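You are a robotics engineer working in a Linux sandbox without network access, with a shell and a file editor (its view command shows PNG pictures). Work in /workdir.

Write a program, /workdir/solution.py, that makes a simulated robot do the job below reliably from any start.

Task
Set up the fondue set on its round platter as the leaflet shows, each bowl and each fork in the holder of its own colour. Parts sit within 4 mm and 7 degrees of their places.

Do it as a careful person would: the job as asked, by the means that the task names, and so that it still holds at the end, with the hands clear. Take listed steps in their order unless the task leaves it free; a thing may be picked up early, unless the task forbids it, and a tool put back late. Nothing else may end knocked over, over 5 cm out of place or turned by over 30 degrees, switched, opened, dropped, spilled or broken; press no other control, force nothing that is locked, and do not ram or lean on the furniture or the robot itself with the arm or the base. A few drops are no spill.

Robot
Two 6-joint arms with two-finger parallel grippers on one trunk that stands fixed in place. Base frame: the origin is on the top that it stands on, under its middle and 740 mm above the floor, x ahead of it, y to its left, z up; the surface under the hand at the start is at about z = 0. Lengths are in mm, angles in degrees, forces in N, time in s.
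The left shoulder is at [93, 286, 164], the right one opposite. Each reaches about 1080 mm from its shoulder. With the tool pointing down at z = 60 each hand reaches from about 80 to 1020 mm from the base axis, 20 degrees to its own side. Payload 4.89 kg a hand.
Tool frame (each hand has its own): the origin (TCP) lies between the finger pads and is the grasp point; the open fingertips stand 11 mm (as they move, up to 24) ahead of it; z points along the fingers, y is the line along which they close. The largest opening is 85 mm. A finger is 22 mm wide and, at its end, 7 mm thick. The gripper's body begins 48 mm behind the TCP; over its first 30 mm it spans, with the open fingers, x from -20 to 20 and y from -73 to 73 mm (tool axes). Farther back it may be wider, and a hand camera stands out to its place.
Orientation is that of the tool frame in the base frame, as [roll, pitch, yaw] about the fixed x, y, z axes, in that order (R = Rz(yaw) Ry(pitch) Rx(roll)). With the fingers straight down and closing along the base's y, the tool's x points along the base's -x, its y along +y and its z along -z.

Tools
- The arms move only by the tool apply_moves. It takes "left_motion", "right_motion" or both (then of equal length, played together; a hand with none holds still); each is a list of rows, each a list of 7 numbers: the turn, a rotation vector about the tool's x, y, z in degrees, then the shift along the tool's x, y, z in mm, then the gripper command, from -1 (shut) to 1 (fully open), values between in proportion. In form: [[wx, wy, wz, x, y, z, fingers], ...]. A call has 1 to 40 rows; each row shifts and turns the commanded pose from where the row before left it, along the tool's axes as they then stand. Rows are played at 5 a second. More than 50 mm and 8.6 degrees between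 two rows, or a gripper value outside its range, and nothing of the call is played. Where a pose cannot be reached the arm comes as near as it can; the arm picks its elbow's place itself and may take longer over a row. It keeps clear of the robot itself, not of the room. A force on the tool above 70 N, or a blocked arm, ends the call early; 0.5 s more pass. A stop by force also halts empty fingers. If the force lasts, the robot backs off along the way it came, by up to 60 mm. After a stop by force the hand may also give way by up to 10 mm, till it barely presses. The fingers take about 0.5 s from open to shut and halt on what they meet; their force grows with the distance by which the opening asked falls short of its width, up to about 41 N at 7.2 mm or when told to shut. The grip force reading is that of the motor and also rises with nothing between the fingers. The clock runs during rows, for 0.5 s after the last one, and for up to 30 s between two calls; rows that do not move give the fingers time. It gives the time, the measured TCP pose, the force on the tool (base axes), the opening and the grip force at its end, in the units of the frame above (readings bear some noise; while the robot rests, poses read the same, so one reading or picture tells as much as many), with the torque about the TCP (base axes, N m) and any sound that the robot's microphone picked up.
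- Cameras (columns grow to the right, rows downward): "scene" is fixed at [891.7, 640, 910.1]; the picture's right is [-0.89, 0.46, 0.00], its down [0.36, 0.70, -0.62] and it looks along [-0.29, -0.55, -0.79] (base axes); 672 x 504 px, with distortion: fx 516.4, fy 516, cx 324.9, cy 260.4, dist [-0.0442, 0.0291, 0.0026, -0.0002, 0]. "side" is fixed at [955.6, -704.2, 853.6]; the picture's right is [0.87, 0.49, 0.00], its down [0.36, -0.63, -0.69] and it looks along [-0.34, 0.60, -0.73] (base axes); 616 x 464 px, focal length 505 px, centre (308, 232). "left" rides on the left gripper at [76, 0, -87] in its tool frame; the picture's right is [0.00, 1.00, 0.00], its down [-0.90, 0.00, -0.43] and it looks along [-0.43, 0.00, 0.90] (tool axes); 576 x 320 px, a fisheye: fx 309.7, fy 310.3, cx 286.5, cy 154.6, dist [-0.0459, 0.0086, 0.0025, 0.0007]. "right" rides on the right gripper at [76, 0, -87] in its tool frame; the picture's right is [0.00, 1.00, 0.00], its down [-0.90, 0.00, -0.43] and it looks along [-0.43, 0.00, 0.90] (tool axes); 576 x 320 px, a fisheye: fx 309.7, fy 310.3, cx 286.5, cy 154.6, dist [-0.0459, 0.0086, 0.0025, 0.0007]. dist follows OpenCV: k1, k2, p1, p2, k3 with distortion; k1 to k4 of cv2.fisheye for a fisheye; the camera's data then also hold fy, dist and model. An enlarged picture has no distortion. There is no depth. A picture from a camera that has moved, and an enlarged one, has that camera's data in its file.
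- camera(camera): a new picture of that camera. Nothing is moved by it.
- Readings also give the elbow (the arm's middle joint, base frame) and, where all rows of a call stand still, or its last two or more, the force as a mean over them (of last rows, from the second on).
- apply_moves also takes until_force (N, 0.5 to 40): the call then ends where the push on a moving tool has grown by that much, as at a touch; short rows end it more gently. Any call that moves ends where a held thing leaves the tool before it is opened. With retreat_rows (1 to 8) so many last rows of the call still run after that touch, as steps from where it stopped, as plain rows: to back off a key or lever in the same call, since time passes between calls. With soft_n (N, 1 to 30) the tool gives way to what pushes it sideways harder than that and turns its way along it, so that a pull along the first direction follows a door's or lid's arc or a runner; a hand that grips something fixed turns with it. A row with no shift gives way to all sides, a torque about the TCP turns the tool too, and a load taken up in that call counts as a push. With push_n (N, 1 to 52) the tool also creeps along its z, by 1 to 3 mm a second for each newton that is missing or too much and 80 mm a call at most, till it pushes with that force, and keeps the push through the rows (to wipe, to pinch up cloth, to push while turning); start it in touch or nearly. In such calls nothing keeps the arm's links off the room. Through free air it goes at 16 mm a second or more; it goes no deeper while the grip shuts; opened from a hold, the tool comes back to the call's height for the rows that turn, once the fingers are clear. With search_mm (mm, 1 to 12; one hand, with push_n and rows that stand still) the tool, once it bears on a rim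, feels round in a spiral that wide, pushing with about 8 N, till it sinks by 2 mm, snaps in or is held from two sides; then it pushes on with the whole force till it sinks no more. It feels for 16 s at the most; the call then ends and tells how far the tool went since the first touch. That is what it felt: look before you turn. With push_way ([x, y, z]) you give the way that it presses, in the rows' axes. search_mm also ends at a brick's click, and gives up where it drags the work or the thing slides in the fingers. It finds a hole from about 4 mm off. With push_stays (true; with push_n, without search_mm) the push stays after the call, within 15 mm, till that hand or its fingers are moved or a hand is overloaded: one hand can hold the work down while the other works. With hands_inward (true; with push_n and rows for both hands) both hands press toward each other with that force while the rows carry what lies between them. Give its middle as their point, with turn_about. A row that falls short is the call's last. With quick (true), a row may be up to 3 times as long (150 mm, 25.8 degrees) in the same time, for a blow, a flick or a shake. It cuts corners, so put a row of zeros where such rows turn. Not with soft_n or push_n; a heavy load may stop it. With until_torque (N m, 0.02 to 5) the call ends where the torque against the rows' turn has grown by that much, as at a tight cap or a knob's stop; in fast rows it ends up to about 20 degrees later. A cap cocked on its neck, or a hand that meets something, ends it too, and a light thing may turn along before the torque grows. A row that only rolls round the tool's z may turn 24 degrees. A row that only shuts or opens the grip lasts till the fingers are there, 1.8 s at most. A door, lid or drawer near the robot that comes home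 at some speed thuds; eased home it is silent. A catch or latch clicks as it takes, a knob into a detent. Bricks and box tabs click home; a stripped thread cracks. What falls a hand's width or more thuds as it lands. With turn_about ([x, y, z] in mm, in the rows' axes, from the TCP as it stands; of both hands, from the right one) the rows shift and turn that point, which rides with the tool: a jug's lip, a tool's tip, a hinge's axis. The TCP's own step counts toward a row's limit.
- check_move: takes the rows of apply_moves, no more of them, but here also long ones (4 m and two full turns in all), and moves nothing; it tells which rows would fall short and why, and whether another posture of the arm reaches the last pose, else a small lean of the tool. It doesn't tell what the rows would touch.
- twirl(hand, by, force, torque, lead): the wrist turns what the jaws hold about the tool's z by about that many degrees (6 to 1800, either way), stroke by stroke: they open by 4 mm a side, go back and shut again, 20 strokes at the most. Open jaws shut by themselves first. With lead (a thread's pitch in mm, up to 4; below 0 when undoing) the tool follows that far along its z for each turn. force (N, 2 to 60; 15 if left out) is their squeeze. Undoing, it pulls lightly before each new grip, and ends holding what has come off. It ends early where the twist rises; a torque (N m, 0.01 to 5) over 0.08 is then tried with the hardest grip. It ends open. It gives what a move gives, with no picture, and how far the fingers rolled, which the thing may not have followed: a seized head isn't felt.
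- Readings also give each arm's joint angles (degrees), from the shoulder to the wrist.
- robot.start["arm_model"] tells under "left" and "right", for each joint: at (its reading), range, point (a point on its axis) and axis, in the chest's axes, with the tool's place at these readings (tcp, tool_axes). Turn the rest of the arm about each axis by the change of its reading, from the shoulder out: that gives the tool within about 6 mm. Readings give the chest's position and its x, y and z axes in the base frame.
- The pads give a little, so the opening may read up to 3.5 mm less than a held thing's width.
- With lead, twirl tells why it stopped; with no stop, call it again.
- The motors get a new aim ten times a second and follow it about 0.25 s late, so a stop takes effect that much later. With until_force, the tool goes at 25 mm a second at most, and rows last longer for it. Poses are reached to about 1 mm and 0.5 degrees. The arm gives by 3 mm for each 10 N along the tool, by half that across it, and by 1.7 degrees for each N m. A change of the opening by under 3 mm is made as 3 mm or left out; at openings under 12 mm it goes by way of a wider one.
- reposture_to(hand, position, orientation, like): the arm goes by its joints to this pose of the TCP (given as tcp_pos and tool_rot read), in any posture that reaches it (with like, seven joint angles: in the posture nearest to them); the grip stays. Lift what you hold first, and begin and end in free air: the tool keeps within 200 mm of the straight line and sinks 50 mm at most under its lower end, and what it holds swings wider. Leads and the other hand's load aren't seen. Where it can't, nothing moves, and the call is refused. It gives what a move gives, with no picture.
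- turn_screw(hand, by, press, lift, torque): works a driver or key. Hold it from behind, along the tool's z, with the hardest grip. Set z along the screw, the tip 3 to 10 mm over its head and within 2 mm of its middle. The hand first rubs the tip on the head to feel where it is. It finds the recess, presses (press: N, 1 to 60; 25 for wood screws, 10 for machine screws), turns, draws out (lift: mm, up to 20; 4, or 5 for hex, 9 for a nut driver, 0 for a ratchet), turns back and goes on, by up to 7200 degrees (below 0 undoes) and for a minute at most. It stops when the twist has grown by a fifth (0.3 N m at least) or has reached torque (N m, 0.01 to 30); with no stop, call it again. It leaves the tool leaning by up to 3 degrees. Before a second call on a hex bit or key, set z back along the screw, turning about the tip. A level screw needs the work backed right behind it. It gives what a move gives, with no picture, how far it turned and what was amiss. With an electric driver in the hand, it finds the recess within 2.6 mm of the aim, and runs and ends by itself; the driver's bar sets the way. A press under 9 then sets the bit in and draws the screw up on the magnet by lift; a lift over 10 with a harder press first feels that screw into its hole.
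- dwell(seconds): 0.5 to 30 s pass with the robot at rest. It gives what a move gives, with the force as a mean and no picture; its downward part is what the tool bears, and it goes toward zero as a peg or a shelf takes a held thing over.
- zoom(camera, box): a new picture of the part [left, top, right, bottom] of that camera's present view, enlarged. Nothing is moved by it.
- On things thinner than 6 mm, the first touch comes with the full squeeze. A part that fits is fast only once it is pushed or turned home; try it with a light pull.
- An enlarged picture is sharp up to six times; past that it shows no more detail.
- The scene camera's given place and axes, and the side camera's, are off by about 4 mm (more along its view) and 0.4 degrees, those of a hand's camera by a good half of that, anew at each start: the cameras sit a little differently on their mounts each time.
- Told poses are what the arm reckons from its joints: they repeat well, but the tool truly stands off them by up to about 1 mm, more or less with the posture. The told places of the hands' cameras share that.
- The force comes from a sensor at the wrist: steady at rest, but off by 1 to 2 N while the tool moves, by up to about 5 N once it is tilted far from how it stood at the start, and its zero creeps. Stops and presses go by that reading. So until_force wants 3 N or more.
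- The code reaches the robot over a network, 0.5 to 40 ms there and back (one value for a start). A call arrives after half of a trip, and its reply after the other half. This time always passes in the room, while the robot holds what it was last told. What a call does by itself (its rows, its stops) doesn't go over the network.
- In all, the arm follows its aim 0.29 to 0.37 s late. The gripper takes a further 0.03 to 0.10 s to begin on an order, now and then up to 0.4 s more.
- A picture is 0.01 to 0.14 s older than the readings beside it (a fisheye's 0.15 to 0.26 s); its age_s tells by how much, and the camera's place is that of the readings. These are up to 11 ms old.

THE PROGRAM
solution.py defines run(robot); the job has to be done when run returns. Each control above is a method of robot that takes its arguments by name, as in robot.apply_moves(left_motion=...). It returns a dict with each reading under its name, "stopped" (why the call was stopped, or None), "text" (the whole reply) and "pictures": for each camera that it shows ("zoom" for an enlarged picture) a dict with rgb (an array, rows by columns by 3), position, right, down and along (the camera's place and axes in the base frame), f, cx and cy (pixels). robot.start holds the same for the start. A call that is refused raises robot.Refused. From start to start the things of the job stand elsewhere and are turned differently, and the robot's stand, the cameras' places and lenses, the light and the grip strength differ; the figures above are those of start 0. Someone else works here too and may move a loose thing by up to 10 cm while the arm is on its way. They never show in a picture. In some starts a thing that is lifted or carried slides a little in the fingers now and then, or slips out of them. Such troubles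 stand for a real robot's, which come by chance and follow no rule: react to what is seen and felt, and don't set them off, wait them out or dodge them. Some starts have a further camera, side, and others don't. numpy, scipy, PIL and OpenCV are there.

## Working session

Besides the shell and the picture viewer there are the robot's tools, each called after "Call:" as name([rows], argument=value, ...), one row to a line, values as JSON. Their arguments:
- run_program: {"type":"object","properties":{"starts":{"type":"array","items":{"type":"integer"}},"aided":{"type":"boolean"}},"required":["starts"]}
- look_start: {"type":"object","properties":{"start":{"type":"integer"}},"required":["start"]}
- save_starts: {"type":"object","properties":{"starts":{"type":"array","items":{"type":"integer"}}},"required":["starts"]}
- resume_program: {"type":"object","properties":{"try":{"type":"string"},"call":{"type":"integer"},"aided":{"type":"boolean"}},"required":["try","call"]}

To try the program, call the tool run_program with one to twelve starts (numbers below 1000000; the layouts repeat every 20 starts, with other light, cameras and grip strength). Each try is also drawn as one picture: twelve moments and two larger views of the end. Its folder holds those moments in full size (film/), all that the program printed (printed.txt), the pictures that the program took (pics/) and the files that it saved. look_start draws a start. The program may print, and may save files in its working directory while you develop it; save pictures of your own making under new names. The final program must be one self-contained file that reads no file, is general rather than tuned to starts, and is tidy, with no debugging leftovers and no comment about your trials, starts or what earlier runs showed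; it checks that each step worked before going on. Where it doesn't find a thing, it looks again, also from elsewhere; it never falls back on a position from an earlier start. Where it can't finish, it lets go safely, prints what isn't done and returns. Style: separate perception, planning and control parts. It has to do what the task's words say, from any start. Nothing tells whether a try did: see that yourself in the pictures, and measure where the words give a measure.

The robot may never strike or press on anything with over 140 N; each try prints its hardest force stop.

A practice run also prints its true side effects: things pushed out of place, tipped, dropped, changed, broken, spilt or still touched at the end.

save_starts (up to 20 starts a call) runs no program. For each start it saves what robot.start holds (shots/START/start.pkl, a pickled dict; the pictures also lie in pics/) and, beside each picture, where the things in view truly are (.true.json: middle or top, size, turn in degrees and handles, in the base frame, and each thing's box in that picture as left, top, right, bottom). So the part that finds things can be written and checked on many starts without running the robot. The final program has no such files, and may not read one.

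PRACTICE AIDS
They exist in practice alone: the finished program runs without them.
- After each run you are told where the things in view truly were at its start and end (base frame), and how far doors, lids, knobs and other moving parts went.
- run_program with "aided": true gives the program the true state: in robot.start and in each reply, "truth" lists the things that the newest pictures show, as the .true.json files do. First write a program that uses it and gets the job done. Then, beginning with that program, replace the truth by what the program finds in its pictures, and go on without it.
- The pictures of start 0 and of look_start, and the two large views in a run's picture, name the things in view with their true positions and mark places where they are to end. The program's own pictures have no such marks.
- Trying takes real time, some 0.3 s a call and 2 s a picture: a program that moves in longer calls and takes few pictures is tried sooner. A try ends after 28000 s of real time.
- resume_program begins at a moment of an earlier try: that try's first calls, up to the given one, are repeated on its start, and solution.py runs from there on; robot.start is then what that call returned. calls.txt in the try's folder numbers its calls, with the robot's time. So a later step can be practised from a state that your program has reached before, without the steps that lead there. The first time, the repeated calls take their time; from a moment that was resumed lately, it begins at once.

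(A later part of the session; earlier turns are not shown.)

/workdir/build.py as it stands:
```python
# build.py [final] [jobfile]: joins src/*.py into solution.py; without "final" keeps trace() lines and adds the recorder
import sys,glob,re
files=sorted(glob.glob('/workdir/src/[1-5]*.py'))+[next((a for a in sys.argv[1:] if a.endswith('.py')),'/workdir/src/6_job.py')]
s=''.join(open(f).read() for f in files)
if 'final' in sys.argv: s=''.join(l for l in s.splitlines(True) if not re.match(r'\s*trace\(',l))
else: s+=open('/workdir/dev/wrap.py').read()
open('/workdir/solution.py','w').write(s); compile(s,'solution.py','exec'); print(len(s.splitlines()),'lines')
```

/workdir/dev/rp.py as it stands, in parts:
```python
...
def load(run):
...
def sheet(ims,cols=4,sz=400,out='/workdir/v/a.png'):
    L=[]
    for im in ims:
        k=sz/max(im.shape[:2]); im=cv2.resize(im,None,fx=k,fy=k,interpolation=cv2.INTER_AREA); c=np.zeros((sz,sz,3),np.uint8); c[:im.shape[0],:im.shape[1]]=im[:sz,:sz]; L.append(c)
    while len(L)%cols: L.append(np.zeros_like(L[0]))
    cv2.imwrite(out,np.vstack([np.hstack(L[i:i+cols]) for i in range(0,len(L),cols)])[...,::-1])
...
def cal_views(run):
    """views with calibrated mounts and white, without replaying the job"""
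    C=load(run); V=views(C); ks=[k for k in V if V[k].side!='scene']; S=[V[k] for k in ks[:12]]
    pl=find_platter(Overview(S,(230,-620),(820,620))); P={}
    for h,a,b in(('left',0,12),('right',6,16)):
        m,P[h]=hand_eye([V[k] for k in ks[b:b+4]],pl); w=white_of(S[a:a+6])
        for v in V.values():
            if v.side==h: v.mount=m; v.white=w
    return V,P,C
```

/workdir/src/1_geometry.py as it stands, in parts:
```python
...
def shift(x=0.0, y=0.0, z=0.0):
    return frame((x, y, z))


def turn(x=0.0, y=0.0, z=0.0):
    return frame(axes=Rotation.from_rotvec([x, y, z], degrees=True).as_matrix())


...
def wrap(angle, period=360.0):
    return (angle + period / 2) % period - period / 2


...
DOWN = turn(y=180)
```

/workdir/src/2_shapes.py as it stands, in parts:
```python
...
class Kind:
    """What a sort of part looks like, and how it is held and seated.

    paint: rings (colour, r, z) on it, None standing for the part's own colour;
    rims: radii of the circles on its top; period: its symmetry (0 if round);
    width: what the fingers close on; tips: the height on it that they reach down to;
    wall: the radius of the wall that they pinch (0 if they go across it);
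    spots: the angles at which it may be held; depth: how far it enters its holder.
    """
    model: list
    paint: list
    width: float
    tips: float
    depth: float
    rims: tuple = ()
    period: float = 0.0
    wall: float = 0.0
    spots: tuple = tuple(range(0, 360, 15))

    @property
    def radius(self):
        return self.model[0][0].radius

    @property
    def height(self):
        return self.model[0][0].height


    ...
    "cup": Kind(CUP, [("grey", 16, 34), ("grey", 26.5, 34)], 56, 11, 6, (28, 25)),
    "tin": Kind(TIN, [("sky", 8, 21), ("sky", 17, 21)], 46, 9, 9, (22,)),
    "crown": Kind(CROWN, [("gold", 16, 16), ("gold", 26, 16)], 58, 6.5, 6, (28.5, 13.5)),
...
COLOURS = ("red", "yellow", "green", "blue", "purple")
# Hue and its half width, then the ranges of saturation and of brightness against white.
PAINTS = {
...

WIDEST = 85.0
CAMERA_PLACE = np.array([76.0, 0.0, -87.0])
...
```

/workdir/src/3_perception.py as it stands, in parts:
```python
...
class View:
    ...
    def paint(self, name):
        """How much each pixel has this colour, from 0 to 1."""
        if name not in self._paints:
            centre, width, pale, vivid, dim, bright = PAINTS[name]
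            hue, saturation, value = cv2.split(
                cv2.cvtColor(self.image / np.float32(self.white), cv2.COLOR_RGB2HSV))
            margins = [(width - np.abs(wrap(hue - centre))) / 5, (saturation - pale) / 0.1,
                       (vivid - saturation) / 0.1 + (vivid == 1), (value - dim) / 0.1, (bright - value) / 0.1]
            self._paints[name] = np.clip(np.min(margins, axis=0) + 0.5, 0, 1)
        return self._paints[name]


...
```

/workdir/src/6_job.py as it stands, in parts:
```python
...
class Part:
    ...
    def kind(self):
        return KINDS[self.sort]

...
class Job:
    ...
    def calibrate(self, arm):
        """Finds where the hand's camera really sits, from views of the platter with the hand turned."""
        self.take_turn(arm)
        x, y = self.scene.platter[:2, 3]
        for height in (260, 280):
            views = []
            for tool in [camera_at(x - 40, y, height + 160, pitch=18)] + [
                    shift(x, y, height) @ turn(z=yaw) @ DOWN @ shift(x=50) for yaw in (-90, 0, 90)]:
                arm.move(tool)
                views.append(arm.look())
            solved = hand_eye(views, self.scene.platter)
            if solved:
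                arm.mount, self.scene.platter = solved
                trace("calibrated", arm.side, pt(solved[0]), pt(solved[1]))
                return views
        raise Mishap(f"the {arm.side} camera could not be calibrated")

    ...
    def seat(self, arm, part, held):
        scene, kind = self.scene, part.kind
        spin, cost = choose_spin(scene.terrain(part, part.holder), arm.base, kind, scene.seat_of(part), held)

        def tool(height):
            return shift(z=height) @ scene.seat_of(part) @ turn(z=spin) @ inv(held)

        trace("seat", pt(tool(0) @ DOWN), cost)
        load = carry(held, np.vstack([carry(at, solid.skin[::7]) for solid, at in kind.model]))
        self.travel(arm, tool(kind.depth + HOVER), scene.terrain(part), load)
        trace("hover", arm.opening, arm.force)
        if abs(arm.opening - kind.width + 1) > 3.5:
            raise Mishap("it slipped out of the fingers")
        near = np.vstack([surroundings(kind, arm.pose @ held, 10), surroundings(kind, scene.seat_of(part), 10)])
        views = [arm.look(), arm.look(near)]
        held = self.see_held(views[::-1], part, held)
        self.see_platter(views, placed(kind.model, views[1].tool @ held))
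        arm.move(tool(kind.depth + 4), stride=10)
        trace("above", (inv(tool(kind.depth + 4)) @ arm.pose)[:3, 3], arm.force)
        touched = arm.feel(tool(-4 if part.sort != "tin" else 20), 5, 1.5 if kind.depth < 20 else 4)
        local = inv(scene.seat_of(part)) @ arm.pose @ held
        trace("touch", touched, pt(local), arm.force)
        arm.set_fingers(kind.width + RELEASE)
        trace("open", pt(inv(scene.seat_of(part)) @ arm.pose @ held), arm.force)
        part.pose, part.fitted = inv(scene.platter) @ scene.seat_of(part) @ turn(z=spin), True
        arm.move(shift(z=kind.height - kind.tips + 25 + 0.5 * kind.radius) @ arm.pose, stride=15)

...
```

View /workdir/v/a.png

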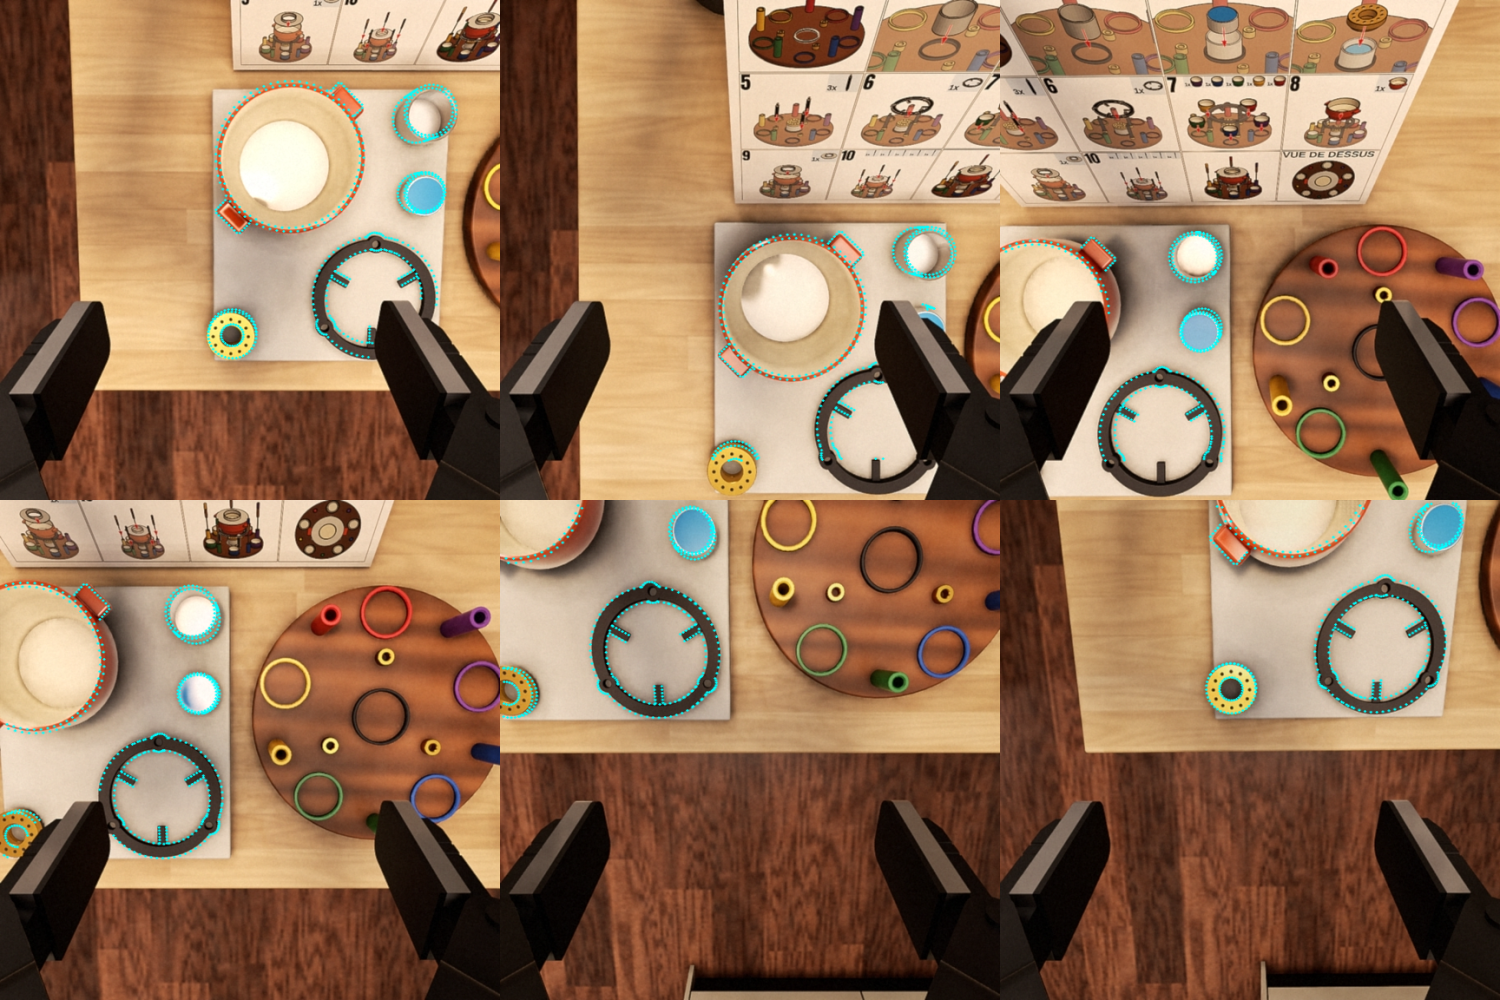

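```bash
cd /workdir && cat > dev/ed.py <<'E'
def sub(f,*pairs):
    import glob
    f=glob.glob(f'/workdir/src/{f}_*.py')[0]; s=open(f).read()
    for a,b in zip(pairs[::2],pairs[1::2]):
        assert s.count(a)==1,(s.count(a),a); s=s.replace(a,b)
    open(f,'w').write(s)
def between(f,a,b,new):
    import glob
    f=glob.glob(f'/workdir/src/{f}_*.py')[0]; s=open(f).read(); assert s.count(a)==1,(s.count(a),a); i=s.index(a); j=s.index(b,i) if b else len(s)
    open(f,'w').write(s[:i]+new+s[j:])
E
python3 - <<'E'
exec(open('/workdir/dev/ed.py').read())
between(2,'# Hue and its half','WIDEST =','''# Each shade: hue and its half width, the range of saturation, the range of brightness against white.
YELLOW = (53, 14, 0.33, 9, 0.4, 9)
PAINTS = {
    "red": [(2, 11, 0.33, 9, 0.25, 9)],
    "yellow": [YELLOW],
    "green": [(118, 42, 0.17, 9, 0.15, 9)],
    "blue": [(230, 18, 0.2, 9, 0.15, 9)],
    "purple": [(288, 30, 0.16, 9, 0.15, 9)],
    "sky": [(205, 14, 0.35, 9, 0.4, 9)],
    "gold": [(39, 13, 0.62, 9, 0.2, 9), YELLOW],
    "orange": [(14, 10, 0.48, 9, 0.4, 9)],
    "grey": [(0, 360, -1, 0.36, 0.25, 9)],
    "dark": [(0, 360, -1, 0.4, -1, 0.48), (0, 360, -1, 9, -1, 0.24)],
}

''')
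between(3,'            centre, width, pale','        return self._paints','''            hue, saturation, value = cv2.split(cv2.cvtColor(self.image / np.float32(self.white), cv2.COLOR_RGB2HSV))
            shades = [np.min([(width - np.abs(wrap(hue - centre))) / 50, saturation - pale, vivid - saturation,
                              value - dim, bright - value], axis=0)
                      for centre, width, pale, vivid, dim, bright in PAINTS[name]]
            self._paints[name] = np.clip(10 * np.max(shades, axis=0) + 0.5, 0, 1)
''')
sub(2,'''how far it enters its holder.
''','''how far it enters its holder
    while it is held; fall: how far it sinks on after that, when it is let go.
''','''    spots: tuple = tuple(range(0, 360, 15))
''','''    spots: tuple = tuple(range(0, 360, 15))
    fall: float = 0.0
''','46, 9, 9, (22,))','46, 9, 8, (22,), fall=22)')
sub(6,'''                    shift(x, y, height) @ turn(z=yaw) @ DOWN @ shift(x=50) for yaw in (-90, 0, 90)]:''',
'''                    shift(x, y, height) @ turn(z=yaw) @ DOWN @ shift(50, aside)
                    for yaw, aside in ((-90, 0), (0, -90), (0, 90), (90, 0))]:''',
'return shift(z=height) @ scene','return shift(z=kind.fall + height) @ scene',
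'tool(-4 if part.sort != "tin" else 20)','tool(0 if kind.fall else -4)')
E
sed -i "s/('left',0,12),('right',6,16)/('left',0,12),('right',6,17)/; s/ks\[b:b+4\]/ks[b:b+5]/" dev/rp.py; python3 build.py
```

```text
1333 lines
```

Call:
run_program(starts=[0], aided=true)

```text
start 0: the program ran to its end; ended at 349 s after 182 calls; force stops 0; side effects: none; picture: runs/011_start0/film.png
truly, at the start (base frame, mm): fondue platter middle [537.0, 6.0, 41.0], turned 89.0 degrees; burner cup middle [423.0, -208.0, 29.0], turned 90.0 degrees; fuel gel tin middle [510.0, -205.0, 23.0], turned 90.0 degrees; burner crown middle [677.0, -428.0, 20.0], turned 150.0 degrees; trivet leg middle [680.0, 292.0, 59.0], turned 90.0 degrees; trivet leg middle [680.0, 338.0, 59.0], turned 90.0 degrees; trivet leg middle [680.0, 384.0, 59.0], turned 90.0 degrees; trivet ring middle [633.0, -255.0, 17.0], turned 90.0 degrees; fondue pan middle [475.0, -365.0, 48.0], turned 135.0 degrees; splash guard middle [465.0, 355.0, 25.0], turned 90.0 degrees; sauce bowl middle [507.0, 214.0, 30.0], turned 90.0 degrees; fondue fork middle [629.0, 442.0, 119.0], turned 90.0 degrees; sauce bowl middle [614.0, 351.0, 30.0], turned -41.0 degrees; fondue fork middle [553.0, 442.0, 119.0], turned 90.0 degrees; sauce bowl middle [680.0, 214.0, 30.0], turned 90.0 degrees; fondue fork middle [705.0, 442.0, 119.0], turned 90.0 degrees
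truly, at the end (base frame, mm): fondue platter middle [537.0, 6.0, 41.0], turned 89.0 degrees; burner cup middle [537.0, 5.0, 39.0], turned 88.0 degrees; fuel gel tin middle [536.0, 5.0, 37.0], turned 88.0 degrees; burner crown middle [537.0, 5.0, 61.0], turned -173.0 degrees; trivet leg middle [468.0, 7.0, 69.0], turned 104.0 degrees; trivet leg middle [570.0, -53.0, 69.0], turned -17.0 degrees; trivet leg middle [572.0, 65.0, 69.0], turned -76.0 degrees; trivet ring middle [625.0, -340.0, 17.0], turned 91.0 degrees; fondue pan middle [475.0, -365.0, 48.0], turned 135.0 degrees; splash guard middle [465.0, 355.0, 25.0], turned 90.0 degrees; sauce bowl middle [507.0, 214.0, 30.0], turned 90.0 degrees; fondue fork middle [629.0, 442.0, 119.0], turned 90.0 degrees; sauce bowl middle [614.0, 351.0, 30.0], turned -41.0 degrees; fondue fork middle [553.0, 442.0, 119.0], turned 90.0 degrees; sauce bowl middle [680.0, 214.0, 30.0], turned 90.0 degrees; fondue fork middle [705.0, 442.0, 119.0], turned 90.0 degrees
Traceback (most recent call last):
  File "solution.py", line 1331, in run
    try: _run(_REC[0])
         ~~~~^^^^^^^^^
  File "solution.py", line 1304, in run
    Job(robot).run()
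    ~~~~~~~~~~~~~~^^
  File "solution.py", line 1298, in run
    self.install(part)
    ~~~~~~~~~~~~^^^^^^
  File "solution.py", line 1289, in install
    held = self.pick(arm, part)
  File "solution.py", line 1219, in pick
    raise Mishap("the fingers did not close on it")
<run_path>.Mishap: the fingers did not close on it
calls 182 sim 348.8 cpu 63
```

```bash
cd /workdir && cat $(ls -d runs/*_start0 | tail -1)/trace.txt | cut -c1-130 | grep -v "found.*\(bowl\|fork\)" | sed 's/^\[\([0-9]*\) t[0-9]*\]/\1/' | head -170
```

```text
40 calibrated left (76.4 2.7 -86.6 h90.2 t25.6) (537.2 6.8 0.0 h-1.0 t0.0)
52 calibrated right (75.5 1.2 -83.4 h90.0 t25.7) (537.6 6.4 0.0 h-0.9 t0.0)
52 found guard (465.1 355.7 10.7 h0.0 t0.0) 0.37 1.0
52 found trivet (636.4 -254.7 11.8 h0.2 t0.0) 0.54 0.99
52 found pan (476.1 -364.8 11.4 h-1.4 t0.0) 0.53 0.93
52 found crown (678.5 -427.9 12.5 h0.0 t0.0) 0.54 0.93
52 found tin (514.2 -203.4 9.4 h0.3 t10.0) 0.42 0.83
52 found leg (680.4 292.9 12.5 h0.0 t0.0) 0.64 1.0
52 found leg (680.4 338.8 12.2 h0.0 t0.0) 0.6 1.0
52 found leg (680.6 384.9 12.1 h0.0 t0.0) 0.59 1.0
52 found cup (424.0 -207.8 12.5 h0.0 t0.0) 0.34 0.99
52 grip cup (424.0 -207.8 43.5 h60.0 t0.0) 13.36
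56 inspect cup (424.3 -208.4 11.6 h-0.0 t0.1) [44.2 47.8] 0.95
56   level (424.3 -208.4 11.5 h-0.0 t0.0) [44.3 48. ]
59 at grip False [-0.4 -0.7  0.2] [0.  0.1 0.7]
60 closed 55.9 [-0.3  0.1  1. ]
61 lifted 55.9 [-0.5  0.2 -0.9]
61 seat (538.4 6.4 52.8 h59.1 t0.2) 13.36
62 hover 55.9 [-0.5  0.1  0. ]
64   held [-0.6 -1.3  0.2] [ 0.1 -0.2 -0. ] 0.45
64   held [-0.1 -1.3 -1. ] [ 0.1 -1.  -0. ] 0.46
64   platter (537.2 5.6 -0.1 h-0.9 t0.0) [46.  45.7]
65 above [ 0.3 -0.2  0.7] [-0.4  0.4 -0.2]
66 touch True (0.5 0.3 -0.2 h0.0 t0.3) [ 0.1 -0.1  1.4]
67 open (0.5 0.3 -0.2 h0.0 t0.3) [-0.8 -0.1  1.1]
71   platter (537.3 5.8 -0.4 h-0.9 t0.0) [42.4 45.7]
71   verify (0.2 -1.0 0.1 h-0.0 t0.0) 0.55 0.93
71   verify (0.1 -1.2 0.4 h0.0 t0.2) 0.55 0.93
71 grip tin (509.2 -205.4 39.8 h29.9 t10.0) 3.03
75 inspect tin (511.8 -205.1 10.8 h-0.0 t0.2) [72.5 67.1] 0.99
75   level (511.7 -205.1 10.9 h-0.0 t0.0) [72.6 67.1]
75 grip tin (511.7 -205.1 41.7 h30.0 t0.0) 2.65
79 inspect tin (510.9 -205.2 11.0 h-0.0 t1.1) [73.  59.4] 0.99
79   level (511.3 -205.3 11.0 h-0.0 t0.0) [72.4 56.8]
82 at grip False [ 0.1 -0.3 -0.7] [-0.2 -0.1  0.6]
83 closed 45.1 [-0.5  0.1  0.8]
84 lifted 45.1 [-0.6  0.3 -1.2]
84 seat (537.5 4.5 79.1 h29.0 t0.2) 2.65
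85 hover 45.1 [-0.7 -0.7  0.4]
87   held [-0.5 -0.7 -0.4] [ 0.1 -0.3  0. ] 0.62
87   held [-0.6 -0.7 -0.1] [ 0.1 -0.7  0. ] 0.63
87   platter (537.2 6.1 -0.0 h-0.9 t0.0) [42.7 49.3]
88 above [ 0.1 -0.1 -0.4] [-0.4  0.4  0.5]
89 touch False (0.4 0.0 21.8 h0.3 t0.2) [-0.3 -0.4  0.5]
90 open (0.5 0.0 21.7 h0.3 t0.2) [-0.6 -0.3  0.5]
94   platter (537.3 6.3 -0.2 h-0.8 t0.0) [44.2 50.1]
94   verify (-0.7 0.1 -0.2 h0.0 t0.0) 0.71 0.98
94   verify (0.6 1.1 -2.8 h0.0 t1.5) 0.75 0.98
94 grip crown (678.5 -427.9 38.5 h0.0 t0.0) 2.24
98 inspect crown (678.2 -428.0 11.9 h0.0 t0.9) [75.2 70.1] 0.99
98   level (678.0 -428.2 11.8 h0.0 t0.0) [75.1 71.8]
101 at grip False [-0.1  0.3  0.3] [-0.6 -0.1  0.5]
102 closed 56.2 [-0.3  0.3  0.8]
103 lifted 56.2 [-0.4 -0.2 -1. ]
103 seat (537.4 5.6 75.6 h44.2 t0.2) 2.24
104 hover 56.2 [-0.6 -0.4 -0.1]
106   held [ 0.4 -0.4  0.2] [ 0.  -0.2  0. ] 0.54
106   held [ 0.3 -0.4  0.6] [ 0.1 -0.8  0. ] 0.55
106   platter (537.1 5.9 -0.1 h-0.8 t0.0) [42.8 47. ]
107 above [ 0.1  0.  -0. ] [-0.3  0.   0.6]
108 touch True (0.3 0.3 4.8 h45.3 t0.1) [-0.1 -0.2  0.4]
109 open (0.3 0.3 4.8 h45.3 t0.1) [-0.4 -0.5  0.6]
113   platter (537.5 5.8 -0.2 h-0.8 t0.0) [42.8 52.6]
113   verify (0.7 -0.4 0.2 h0.0 t0.0) 0.47 0.98
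113   verify (-0.1 -0.6 1.7 h0.1 t5.2) 0.68 0.98
115 grip leg (680.4 292.9 79.1 h-60.0 t0.0) 0.16
119 inspect leg (680.3 292.9 13.3 h-0.0 t0.1) [65.8 67.8] 1.0
119   level (680.2 293.0 13.3 h-0.0 t0.0) [65.7 67.5]
122 at grip False [0.1 0.  1. ] [-0.5  0.   0.7]
123 closed 14.1 [ 0.1 -0.2  1.1]
124 lifted 14.1 [-0.6 -0.4 -0.9]
124 seat (469.4 6.8 88.4 h-46.0 t0.1) 0.0
125 hover 14.1 [-0.2 -0.2 -0.8]
127   held [-0.1  0.8  0.3] [ 0.  -0.3 -0. ] 0.41
127   held [-0.7  0.8  0.9] [ 0.  -0.1 -0. ] 0.41
127   platter (537.0 6.6 -0.0 h-1.0 t0.0) [42.8 44.3]
128 above [ 0.3 -0.2 -0.1] [-0.3 -0.2 -0.4]
129 touch True (0.1 -0.2 0.1 h-165.3 t0.2) [ 0.1 -0.4  1.1]
130 open (1.1 -0.7 0.1 h-165.3 t0.2) [-0.1 -0.6  0.5]
134   platter (537.2 6.8 -0.1 h-1.0 t0.0) [41.4 48.8]
134   verify (-0.4 0.2 -0.1 h0.0 t0.0) 0.67 0.99
134   verify (-0.4 0.1 -0.1 h0.0 t0.1) 0.67 0.99
134 grip leg (680.4 338.8 78.8 h60.0 t0.0) 0.32
138 inspect leg (680.4 339.0 12.2 h-0.0 t0.0) [62.9 68.5] 1.0
138   level (680.4 339.0 12.2 h-0.0 t0.0) [62.8 68.4]
141 at grip False [-0.3 -0.4  0.3] [-0.6 -0.3  0.5]
142 closed 14.1 [-0.4 -0.5  1.1]
143 lifted 14.1 [-0.4 -0.1 -0.7]
143 seat (570.0 -53.2 89.2 h-46.1 t0.1) 0.0
144 hover 14.1 [-0.6 -0.1  0. ]
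146   held [0.5 0.4 0.8] [-0.   0.1 -0. ] 0.36
146   held [0.3 0.4 1.1] [-0.   0.3  0. ] 0.36
146   platter (537.4 6.9 -0.2 h-1.0 t0.0) [42. 44.]
147 above [-0.2  0.2 -0.3] [ 0.1  0.1 -0.5]
148 touch True (0.4 0.3 -0.4 h-45.0 t0.0) [-0.2  0.1  1. ]
149 open (0.4 0.3 -0.4 h-45.0 t0.0) [-0.5  0.2  0.7]
153   platter (537.4 7.2 -0.4 h-1.1 t0.0) [46.  56.3]
153   verify (-0.2 -0.1 0.0 h-0.0 t0.0) 0.66 0.99
153   verify (-0.2 -0.2 0.5 h0.0 t0.1) 0.66 0.99
153 grip leg (680.6 382.0 78.5 h90.0 t10.0) 4.89
157 inspect leg (680.7 384.7 13.0 h0.0 t0.2) [61.3 61.7] 1.0
157   level (680.7 384.5 12.9 h0.0 t0.0) [61.2 61.4]
160 at grip False [-0.1 -0.1  0.3] [-0.6 -0.9  0.6]
161 closed 14.1 [-0.7 -0.4  0.8]
162 lifted 14.1 [-0.2 -0.7 -1.1]
162 seat (571.8 68.1 88.7 h-76.0 t10.1) 0.12
163 hover 14.1 [-0.5  0.7 -0.4]
165   held [0.2 0.7 0.2] [-0.2  0.1  0. ] 0.38
165   held [1.1 0.7 1.7] [-0.3 -1.5  0. ] 0.39
165   platter (537.3 6.8 -0.3 h-1.0 t0.0) [39.4 37.1]
166 above [ 0.1 -0.2 -0.3] [-0.6  0.5 -0.2]
167 touch True (-0.2 -0.3 0.2 h134.9 t0.1) [-0.5 -0.1  1.1]
168 open (-0.2 -0.3 0.2 h134.9 t0.1) [-0.6  0.3  0.4]
172   platter (537.4 6.4 0.0 h-1.0 t0.0) [41. 40.]
172   verify (0.1 -0.6 -0.1 h-0.0 t0.0) 0.67 0.99
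172   verify (0.2 -0.3 -0.2 h0.0 t0.2) 0.67 0.99
174 grip trivet (636.6 -321.2 37.9 h0.2 t0.0) 0.11
178 inspect trivet (635.9 -255.0 10.5 h-0.6 t0.9) [43.6 42.1] 0.99
178   level (636.0 -255.0 11.2 h0.1 t0.0) [41.4 41.1]
181 at grip False [-0.  -0.3 -0.6] [-0.7 -0.4  0.8]
182 closed 2.2 [-0.4 -0.1  0.5]
Traceback (most recent call last):
  File "solution.py", line 1331, in run
    try: _run(_REC[0])
         ~~~~^^^^^^^^^
  File "solution.py", line 1304, in run
    Job(robot).run()
    ~~~~~~~~~~~~~~^^
  File "solution.py", line 1298, in run
    self.install(part)
    ~~~~~~~~~~~~^^^^^^
  File "solution.py", line 1289, in install
    held = self.pick(arm, part)
  File "solution.py", line 1219, in pick
    raise Mishap("the fingers did not close on it")
<run_path>.Mishap: the fingers did not close on it
```

```bash
cd /workdir && cat > /tmp/t.py <<'E'
exec(open('/workdir/dev/rp.py').read())
V,P,C=cal_views('011')
for i in (106,113,172,178):
    print(i,[ {k:t[k] for k in t if k!='box'} for t in C[i][2]['truth'] if 'crown' in t['name'] or 'ring' in t['name']])
for i in (107,108,109): print(i,C[i][2]['text'][:420].replace('\n',' | '))
sheet([V[i].rgb for i in (94,106,113,133)],2,560)
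E
python3 /tmp/t.py
```

```text
106 [{'name': 'burner crown', 'centre': [536.0, 4.0, 82.0], 'size': [58.0, 55.0, 16.0], 'yaw': -167.0, 'tilt': 0, 'foot_top_z': [74.0, 90.0]}, {'name': 'trivet ring', 'centre': [633.0, -255.0, 17.0], 'size': [148.0, 152.0, 9.0], 'yaw': 90.0, 'tilt': 0, 'foot_top_z': [12.0, 21.0]}]
113 [{'name': 'burner crown', 'centre': [537.0, 5.0, 61.0], 'size': [58.0, 55.0, 16.0], 'yaw': -173.0, 'tilt': 7, 'foot_top_z': [49.0, 74.0]}, {'name': 'trivet ring', 'centre': [633.0, -255.0, 17.0], 'size': [148.0, 152.0, 9.0], 'yaw': 90.0, 'tilt': 0, 'foot_top_z': [12.0, 21.0]}]
172 [{'name': 'burner crown', 'centre': [537.0, 5.0, 61.0], 'size': [58.0, 55.0, 16.0], 'yaw': -173.0, 'tilt': 7, 'foot_top_z': [49.0, 74.0]}, {'name': 'trivet ring', 'centre': [633.0, -255.0, 17.0], 'size': [148.0, 152.0, 9.0], 'yaw': 90.0, 'tilt': 0, 'foot_top_z': [12.0, 21.0]}]
178 [{'name': 'burner crown', 'centre': [537.0, 5.0, 61.0], 'size': [58.0, 55.0, 16.0], 'yaw': -173.0, 'tilt': 7, 'foot_top_z': [49.0, 74.0]}, {'name': 'trivet ring', 'centre': [633.0, -255.0, 17.0], 'size': [148.0, 152.0, 9.0], 'yaw': 90.0, 'tilt': 0, 'foot_top_z': [12.0, 21.0]}]
107 time: 206.3 | left_tcp_pos: [481.5, 479.9, 358.3] | left_tool_rot: [-179.7, -25.7, 180.0] | left_force: [-1.2, -1.1, -0.7] | left_mean force: [-1.02, -0.92, -0.77] | left_moment: [0.11, -0.14, -0.08] | left_grip_width: 85.1 | left_grip_force: 0.1 | left_joint angles: [-21.3, 4.1, 0.0, 81.5, 61.4, 98.7, -19.3] | left_elbow: [91.0, 425.0, 588.0] | right_tcp_pos: [537.1, 5.6, 85.9] | right_tool_rot: [-180.0, -0.1, -135.5] | right_force: [-0.3,
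108 time: 208.3 | left_tcp_pos: [481.5, 479.9, 358.3] | left_tool_rot: [-179.7, -25.7, 180.0] | left_force: [-1.2, -0.7, -0.8] | left_moment: [0.06, -0.14, -0.06] | left_grip_width: 85.1 | left_grip_force: 0.1 | left_joint angles: [-21.3, 4.1, 0.0, 81.5, 61.4, 98.7, -19.3] | left_elbow: [91.0, 425.0, 588.0] | right_tcp_pos: [537.5, 5.9, 80.7] | right_tool_rot: [-180.0, -0.1, -135.5] | right_force: [-0.1, -0.2, 0.4] | right_moment: [0.03, -0.01,
109 time: 209.7 | left_tcp_pos: [481.5, 479.9, 358.3] | left_tool_rot: [-179.7, -25.7, 180.0] | left_force: [-1.0, -1.0, -0.8] | left_mean force: [-1.01, -0.88, -0.81] | left_moment: [0.1, -0.11, -0.08] | left_grip_width: 85.1 | left_grip_force: 0.1 | left_joint angles: [-21.3, 4.1, 0.0, 81.5, 61.4, 98.7, -19.3] | left_elbow: [91.0, 425.0, 588.0] | right_tcp_pos: [537.5, 5.9, 80.7] | right_tool_rot: [-180.0, -0.1, -135.5] | right_force: [-0.4, 
```

View /workdir/v/a.png

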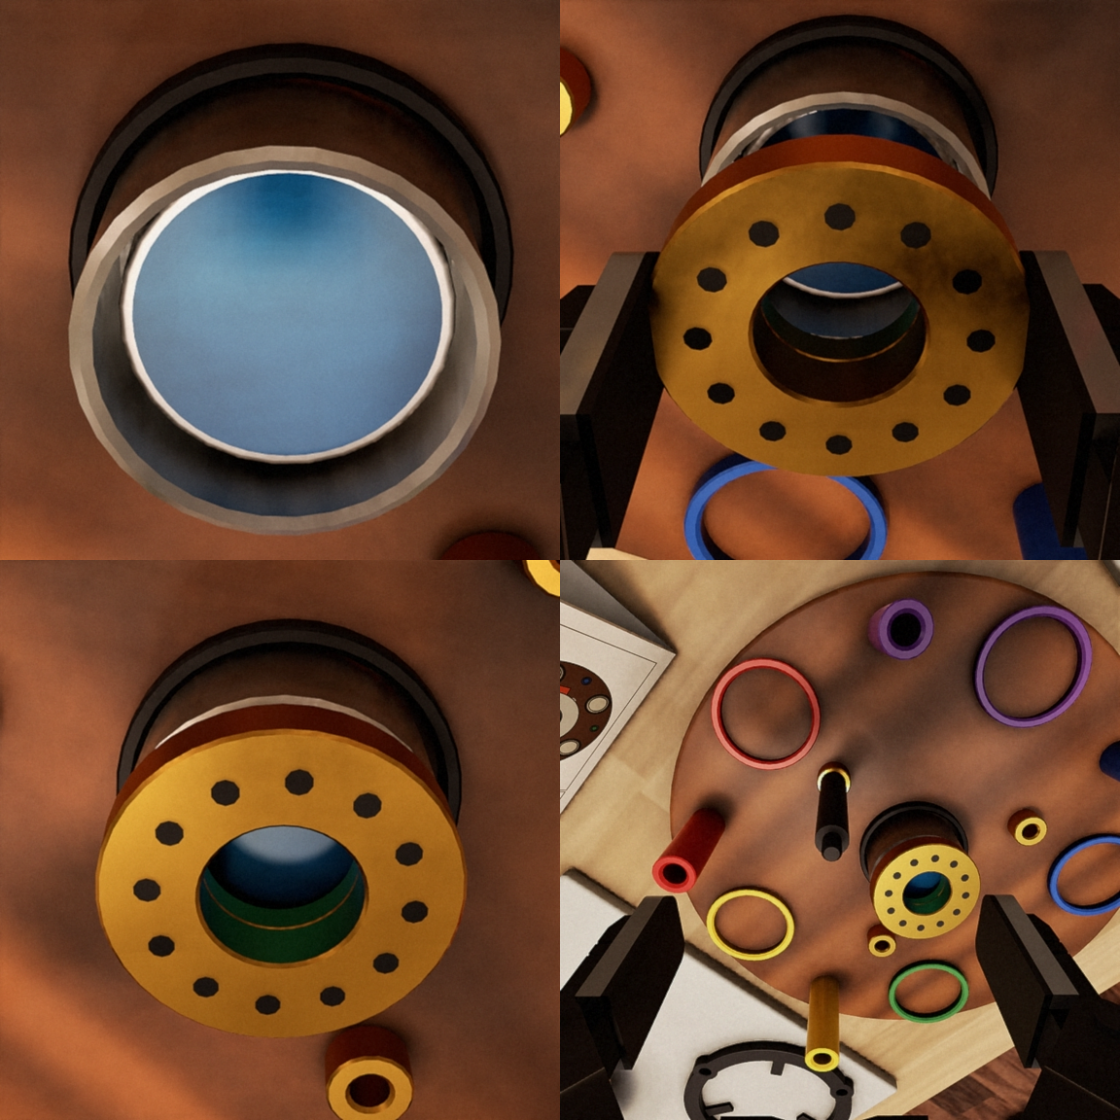

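```bash
cd /workdir && python3 - <<'E'
import json
print([(t['name'][-8:],t['size']) for t in json.load(open('shots/0/pics/000_side.true.json'))['things']])
E
cat > solution.py <<'E'
import numpy as np
def run(robot):
    g=46/42.5-1
    def mv(tag,rows,**kw):
        r=robot.apply_moves(right_motion=[[0,0,0,*map(float,x),g] for x in rows],**kw)
        print(tag,r['time'],r['right_tcp_pos'],r['right_tool_rot'],r['right_force'],r['stopped'],'|',r['text'].split('chest axes')[-1].split('\n',1)[-1][:260].replace('\n',' ')); return r
    Z=(0,0,0)
    p0=np.array(robot.start['right_tcp_pos'])
    def home(dx=0):
        r=mv('up',[(0,0,-10),Z]); d=p0-np.array(r['right_tcp_pos']); c,s=np.cos(np.radians(44.5)),np.sin(np.radians(44.5))
        robot.apply_moves(right_motion=[[0,0,0,-(d[0]*c+d[1]*s)+dx,-d[0]*s+d[1]*c,-d[2],g],[0,0,0,0,0,0,g],[0,0,0,0,0,0,g]])
    mv('feel5',[(0,0,1.5)]*9,until_force=5)
    mv('feel15',[(0,0,1.)]*8,until_force=15)
    home(1.5); mv('feel5',[(0,0,1.5)]*9,until_force=5); mv('push+soft',[Z]*10,push_n=10,soft_n=1)
    home(-1.5); mv('feel5',[(0,0,1.5)]*9,until_force=5); mv('push',[Z]*10,push_n=10)
    home(3.5); mv('feel5',[(0,0,1.5)]*9,until_force=5); mv('search',[Z]*5,push_n=10,search_mm=5)
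E
```

```text
[(' platter', [300.0, 300.0, 82.0]), ('rner cup', [56.0, 56.0, 34.0]), (' gel tin', [46.0, 46.0, 21.0]), ('er crown', [58.0, 55.0, 16.0]), ('ivet leg', [14.0, 14.0, 92.0]), ('ivet leg', [14.0, 14.0, 92.0]), ('ivet leg', [14.0, 14.0, 92.0]), ('vet ring', [148.0, 152.0, 9.0]), ('ndue pan', [184.0, 144.0, 72.0]), ('sh guard', [152.0, 148.0, 26.0]), ('uce bowl', [56.0, 53.0, 35.0]), ('due fork', [13.0, 13.0, 215.0]), ('uce bowl', [56.0, 53.0, 35.0]), ('due fork', [13.0, 13.0, 215.0]), ('uce bowl', [56.0, 53.0, 35.0]), ('due fork', [13.0, 13.0, 215.0])]
```

Call:
resume_program(try="011_start0", call=107, aided=true)

```text
start 0: the program ran to its end; ended at 240 s after 14 calls; force stops 0; side effects: fo crown is still touched; picture: runs/012_start0/film.png
truly, at the start (base frame, mm): fondue platter middle [537.0, 6.0, 41.0], turned 89.0 degrees; burner cup middle [423.0, -208.0, 29.0], turned 90.0 degrees; fuel gel tin middle [510.0, -205.0, 23.0], turned 90.0 degrees; burner crown middle [677.0, -428.0, 20.0], turned 150.0 degrees; trivet leg middle [680.0, 292.0, 59.0], turned 90.0 degrees; trivet leg middle [680.0, 338.0, 59.0], turned 90.0 degrees; trivet leg middle [680.0, 384.0, 59.0], turned 90.0 degrees; trivet ring middle [633.0, -255.0, 17.0], turned 90.0 degrees; fondue pan middle [475.0, -365.0, 48.0], turned 135.0 degrees; splash guard middle [465.0, 355.0, 25.0], turned 90.0 degrees; sauce bowl middle [507.0, 214.0, 30.0], turned 90.0 degrees; fondue fork middle [629.0, 442.0, 119.0], turned 90.0 degrees; sauce bowl middle [614.0, 351.0, 30.0], turned -41.0 degrees; fondue fork middle [553.0, 442.0, 119.0], turned 90.0 degrees; sauce bowl middle [680.0, 214.0, 30.0], turned 90.0 degrees; fondue fork middle [705.0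, 442.0, 119.0], turned 90.0 degrees
truly, at the end (base frame, mm): fondue platter middle [537.0, 6.0, 41.0], turned 89.0 degrees; burner cup middle [536.0, 5.0, 39.0], turned 89.0 degrees; fuel gel tin middle [535.0, 5.0, 37.0], turned 89.0 degrees; burner crown middle [536.0, 6.0, 58.0], turned -171.0 degrees; trivet leg middle [680.0, 292.0, 59.0], turned 90.0 degrees; trivet leg middle [680.0, 338.0, 59.0], turned 90.0 degrees; trivet leg middle [680.0, 384.0, 59.0], turned 90.0 degrees; trivet ring middle [633.0, -255.0, 17.0], turned 90.0 degrees; fondue pan middle [475.0, -365.0, 48.0], turned 135.0 degrees; splash guard middle [465.0, 355.0, 25.0], turned 90.0 degrees; sauce bowl middle [507.0, 214.0, 30.0], turned 90.0 degrees; fondue fork middle [629.0, 442.0, 119.0], turned 90.0 degrees; sauce bowl middle [614.0, 351.0, 30.0], turned -41.0 degrees; fondue fork middle [553.0, 442.0, 119.0], turned 90.0 degrees; sauce bowl middle [680.0, 214.0, 30.0], turned 90.0 degrees; fondue fork middle [705.0, 442.0, 119.0], turned 90.0 degrees
tool got | stopped in row 7 (right hand): the force on the tool changed by as much as was asked; the commanded pose now lies on the row's line, as far along as the tool got
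feel15 210.4 [537.8, 6.1, 78.6] [-179.8, -0.1, -135.5] [-2.0, 1.3, 13.3] None | : [[1.0, 0.0, 0.0002], [0.0, 1.0, 0.0], [-0.0002, 0.0, 1.0]]
up 211.4 [537.1, 5.7, 82.9] [-180.0, -0.1, -135.5] [-0.3, -0.2, -1.0] None | : [[1.0, 0.0, 0.0], [0.0, 1.0, 0.0], [0.0, 0.0, 1.0]]
feel5 214.6 [536.2, 5.1, 80.3] [-180.0, -0.1, -135.5] [-0.5, 0.7, 0.8] stopped in row 7 (right hand): the force on the tool changed by as much as was asked; the commanded pose now lies on the row's line, as far along as the tool got | stopped in row 7 (right hand): the force on the tool changed by as much as was asked; the commanded pose now lies on the row's line, as far along as the tool got
push+soft 217.3 [536.1, 5.2, 79.9] [-179.2, 0.0, -135.5] [-0.5, -0.8, 8.6] None | : [[1.0, 0.0, 0.0002], [0.0, 1.0, 0.0], [-0.0002, 0.0, 1.0]]
up 218.3 [535.8, 4.8, 85.7] [-179.2, 0.0, -135.5] [-0.7, -0.5, -0.6] None | : [[1.0, 0.0, 0.0], [0.0, 1.0, 0.0], [0.0, 0.0, 1.0]]
feel5 221.7 [537.8, 6.1, 79.0] [-179.3, 0.0, -135.5] [-0.5, 0.3, -0.2] stopped in row 8 (right hand): the force on the tool changed by as much as was asked; the commanded pose now lies on the row's line, as far along as the tool got | stopped in row 8 (right hand): the force on the tool changed by as much as was asked; the commanded pose now lies on the row's line, as far along as the tool got
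push 224.3 [538.3, 6.4, 78.5] [-179.1, 0.1, -135.5] [-2.6, -0.9, 9.5] None | : [[1.0, 0.0, 0.0002], [0.0, 1.0, 0.0], [-0.0002, 0.0, 1.0]]
up 225.4 [537.4, 6.8, 84.7] [-179.2, 0.0, -135.5] [-0.6, -0.3, -0.7] None | : [[1.0, 0.0, 0.0], [0.0, 1.0, 0.0], [0.0, 0.0, 1.0]]
feel5 228.6 [534.6, 2.4, 81.3] [-179.3, 0.0, -135.5] [-0.2, 0.0, 1.4] stopped in row 7 (right hand): the force on the tool changed by as much as was asked; the commanded pose now lies on the row's line, as far along as the tool got | stopped in row 7 (right hand): the force on the tool changed by as much as was asked; the commanded pose now lies on the row's line, as far along as the tool got
search 240.4 [535.8, 6.2, 75.3] [180.0, 2.9, -135.0] [0.0, -0.3, 1.8] stopped in row 5 (right hand): it sank and bears again, or is held from two sides; the commanded pose is now the measured one | stopped in row 5 (right hand): it sank and bears again, or is held from two sides; the commanded pose is now the measured one
```

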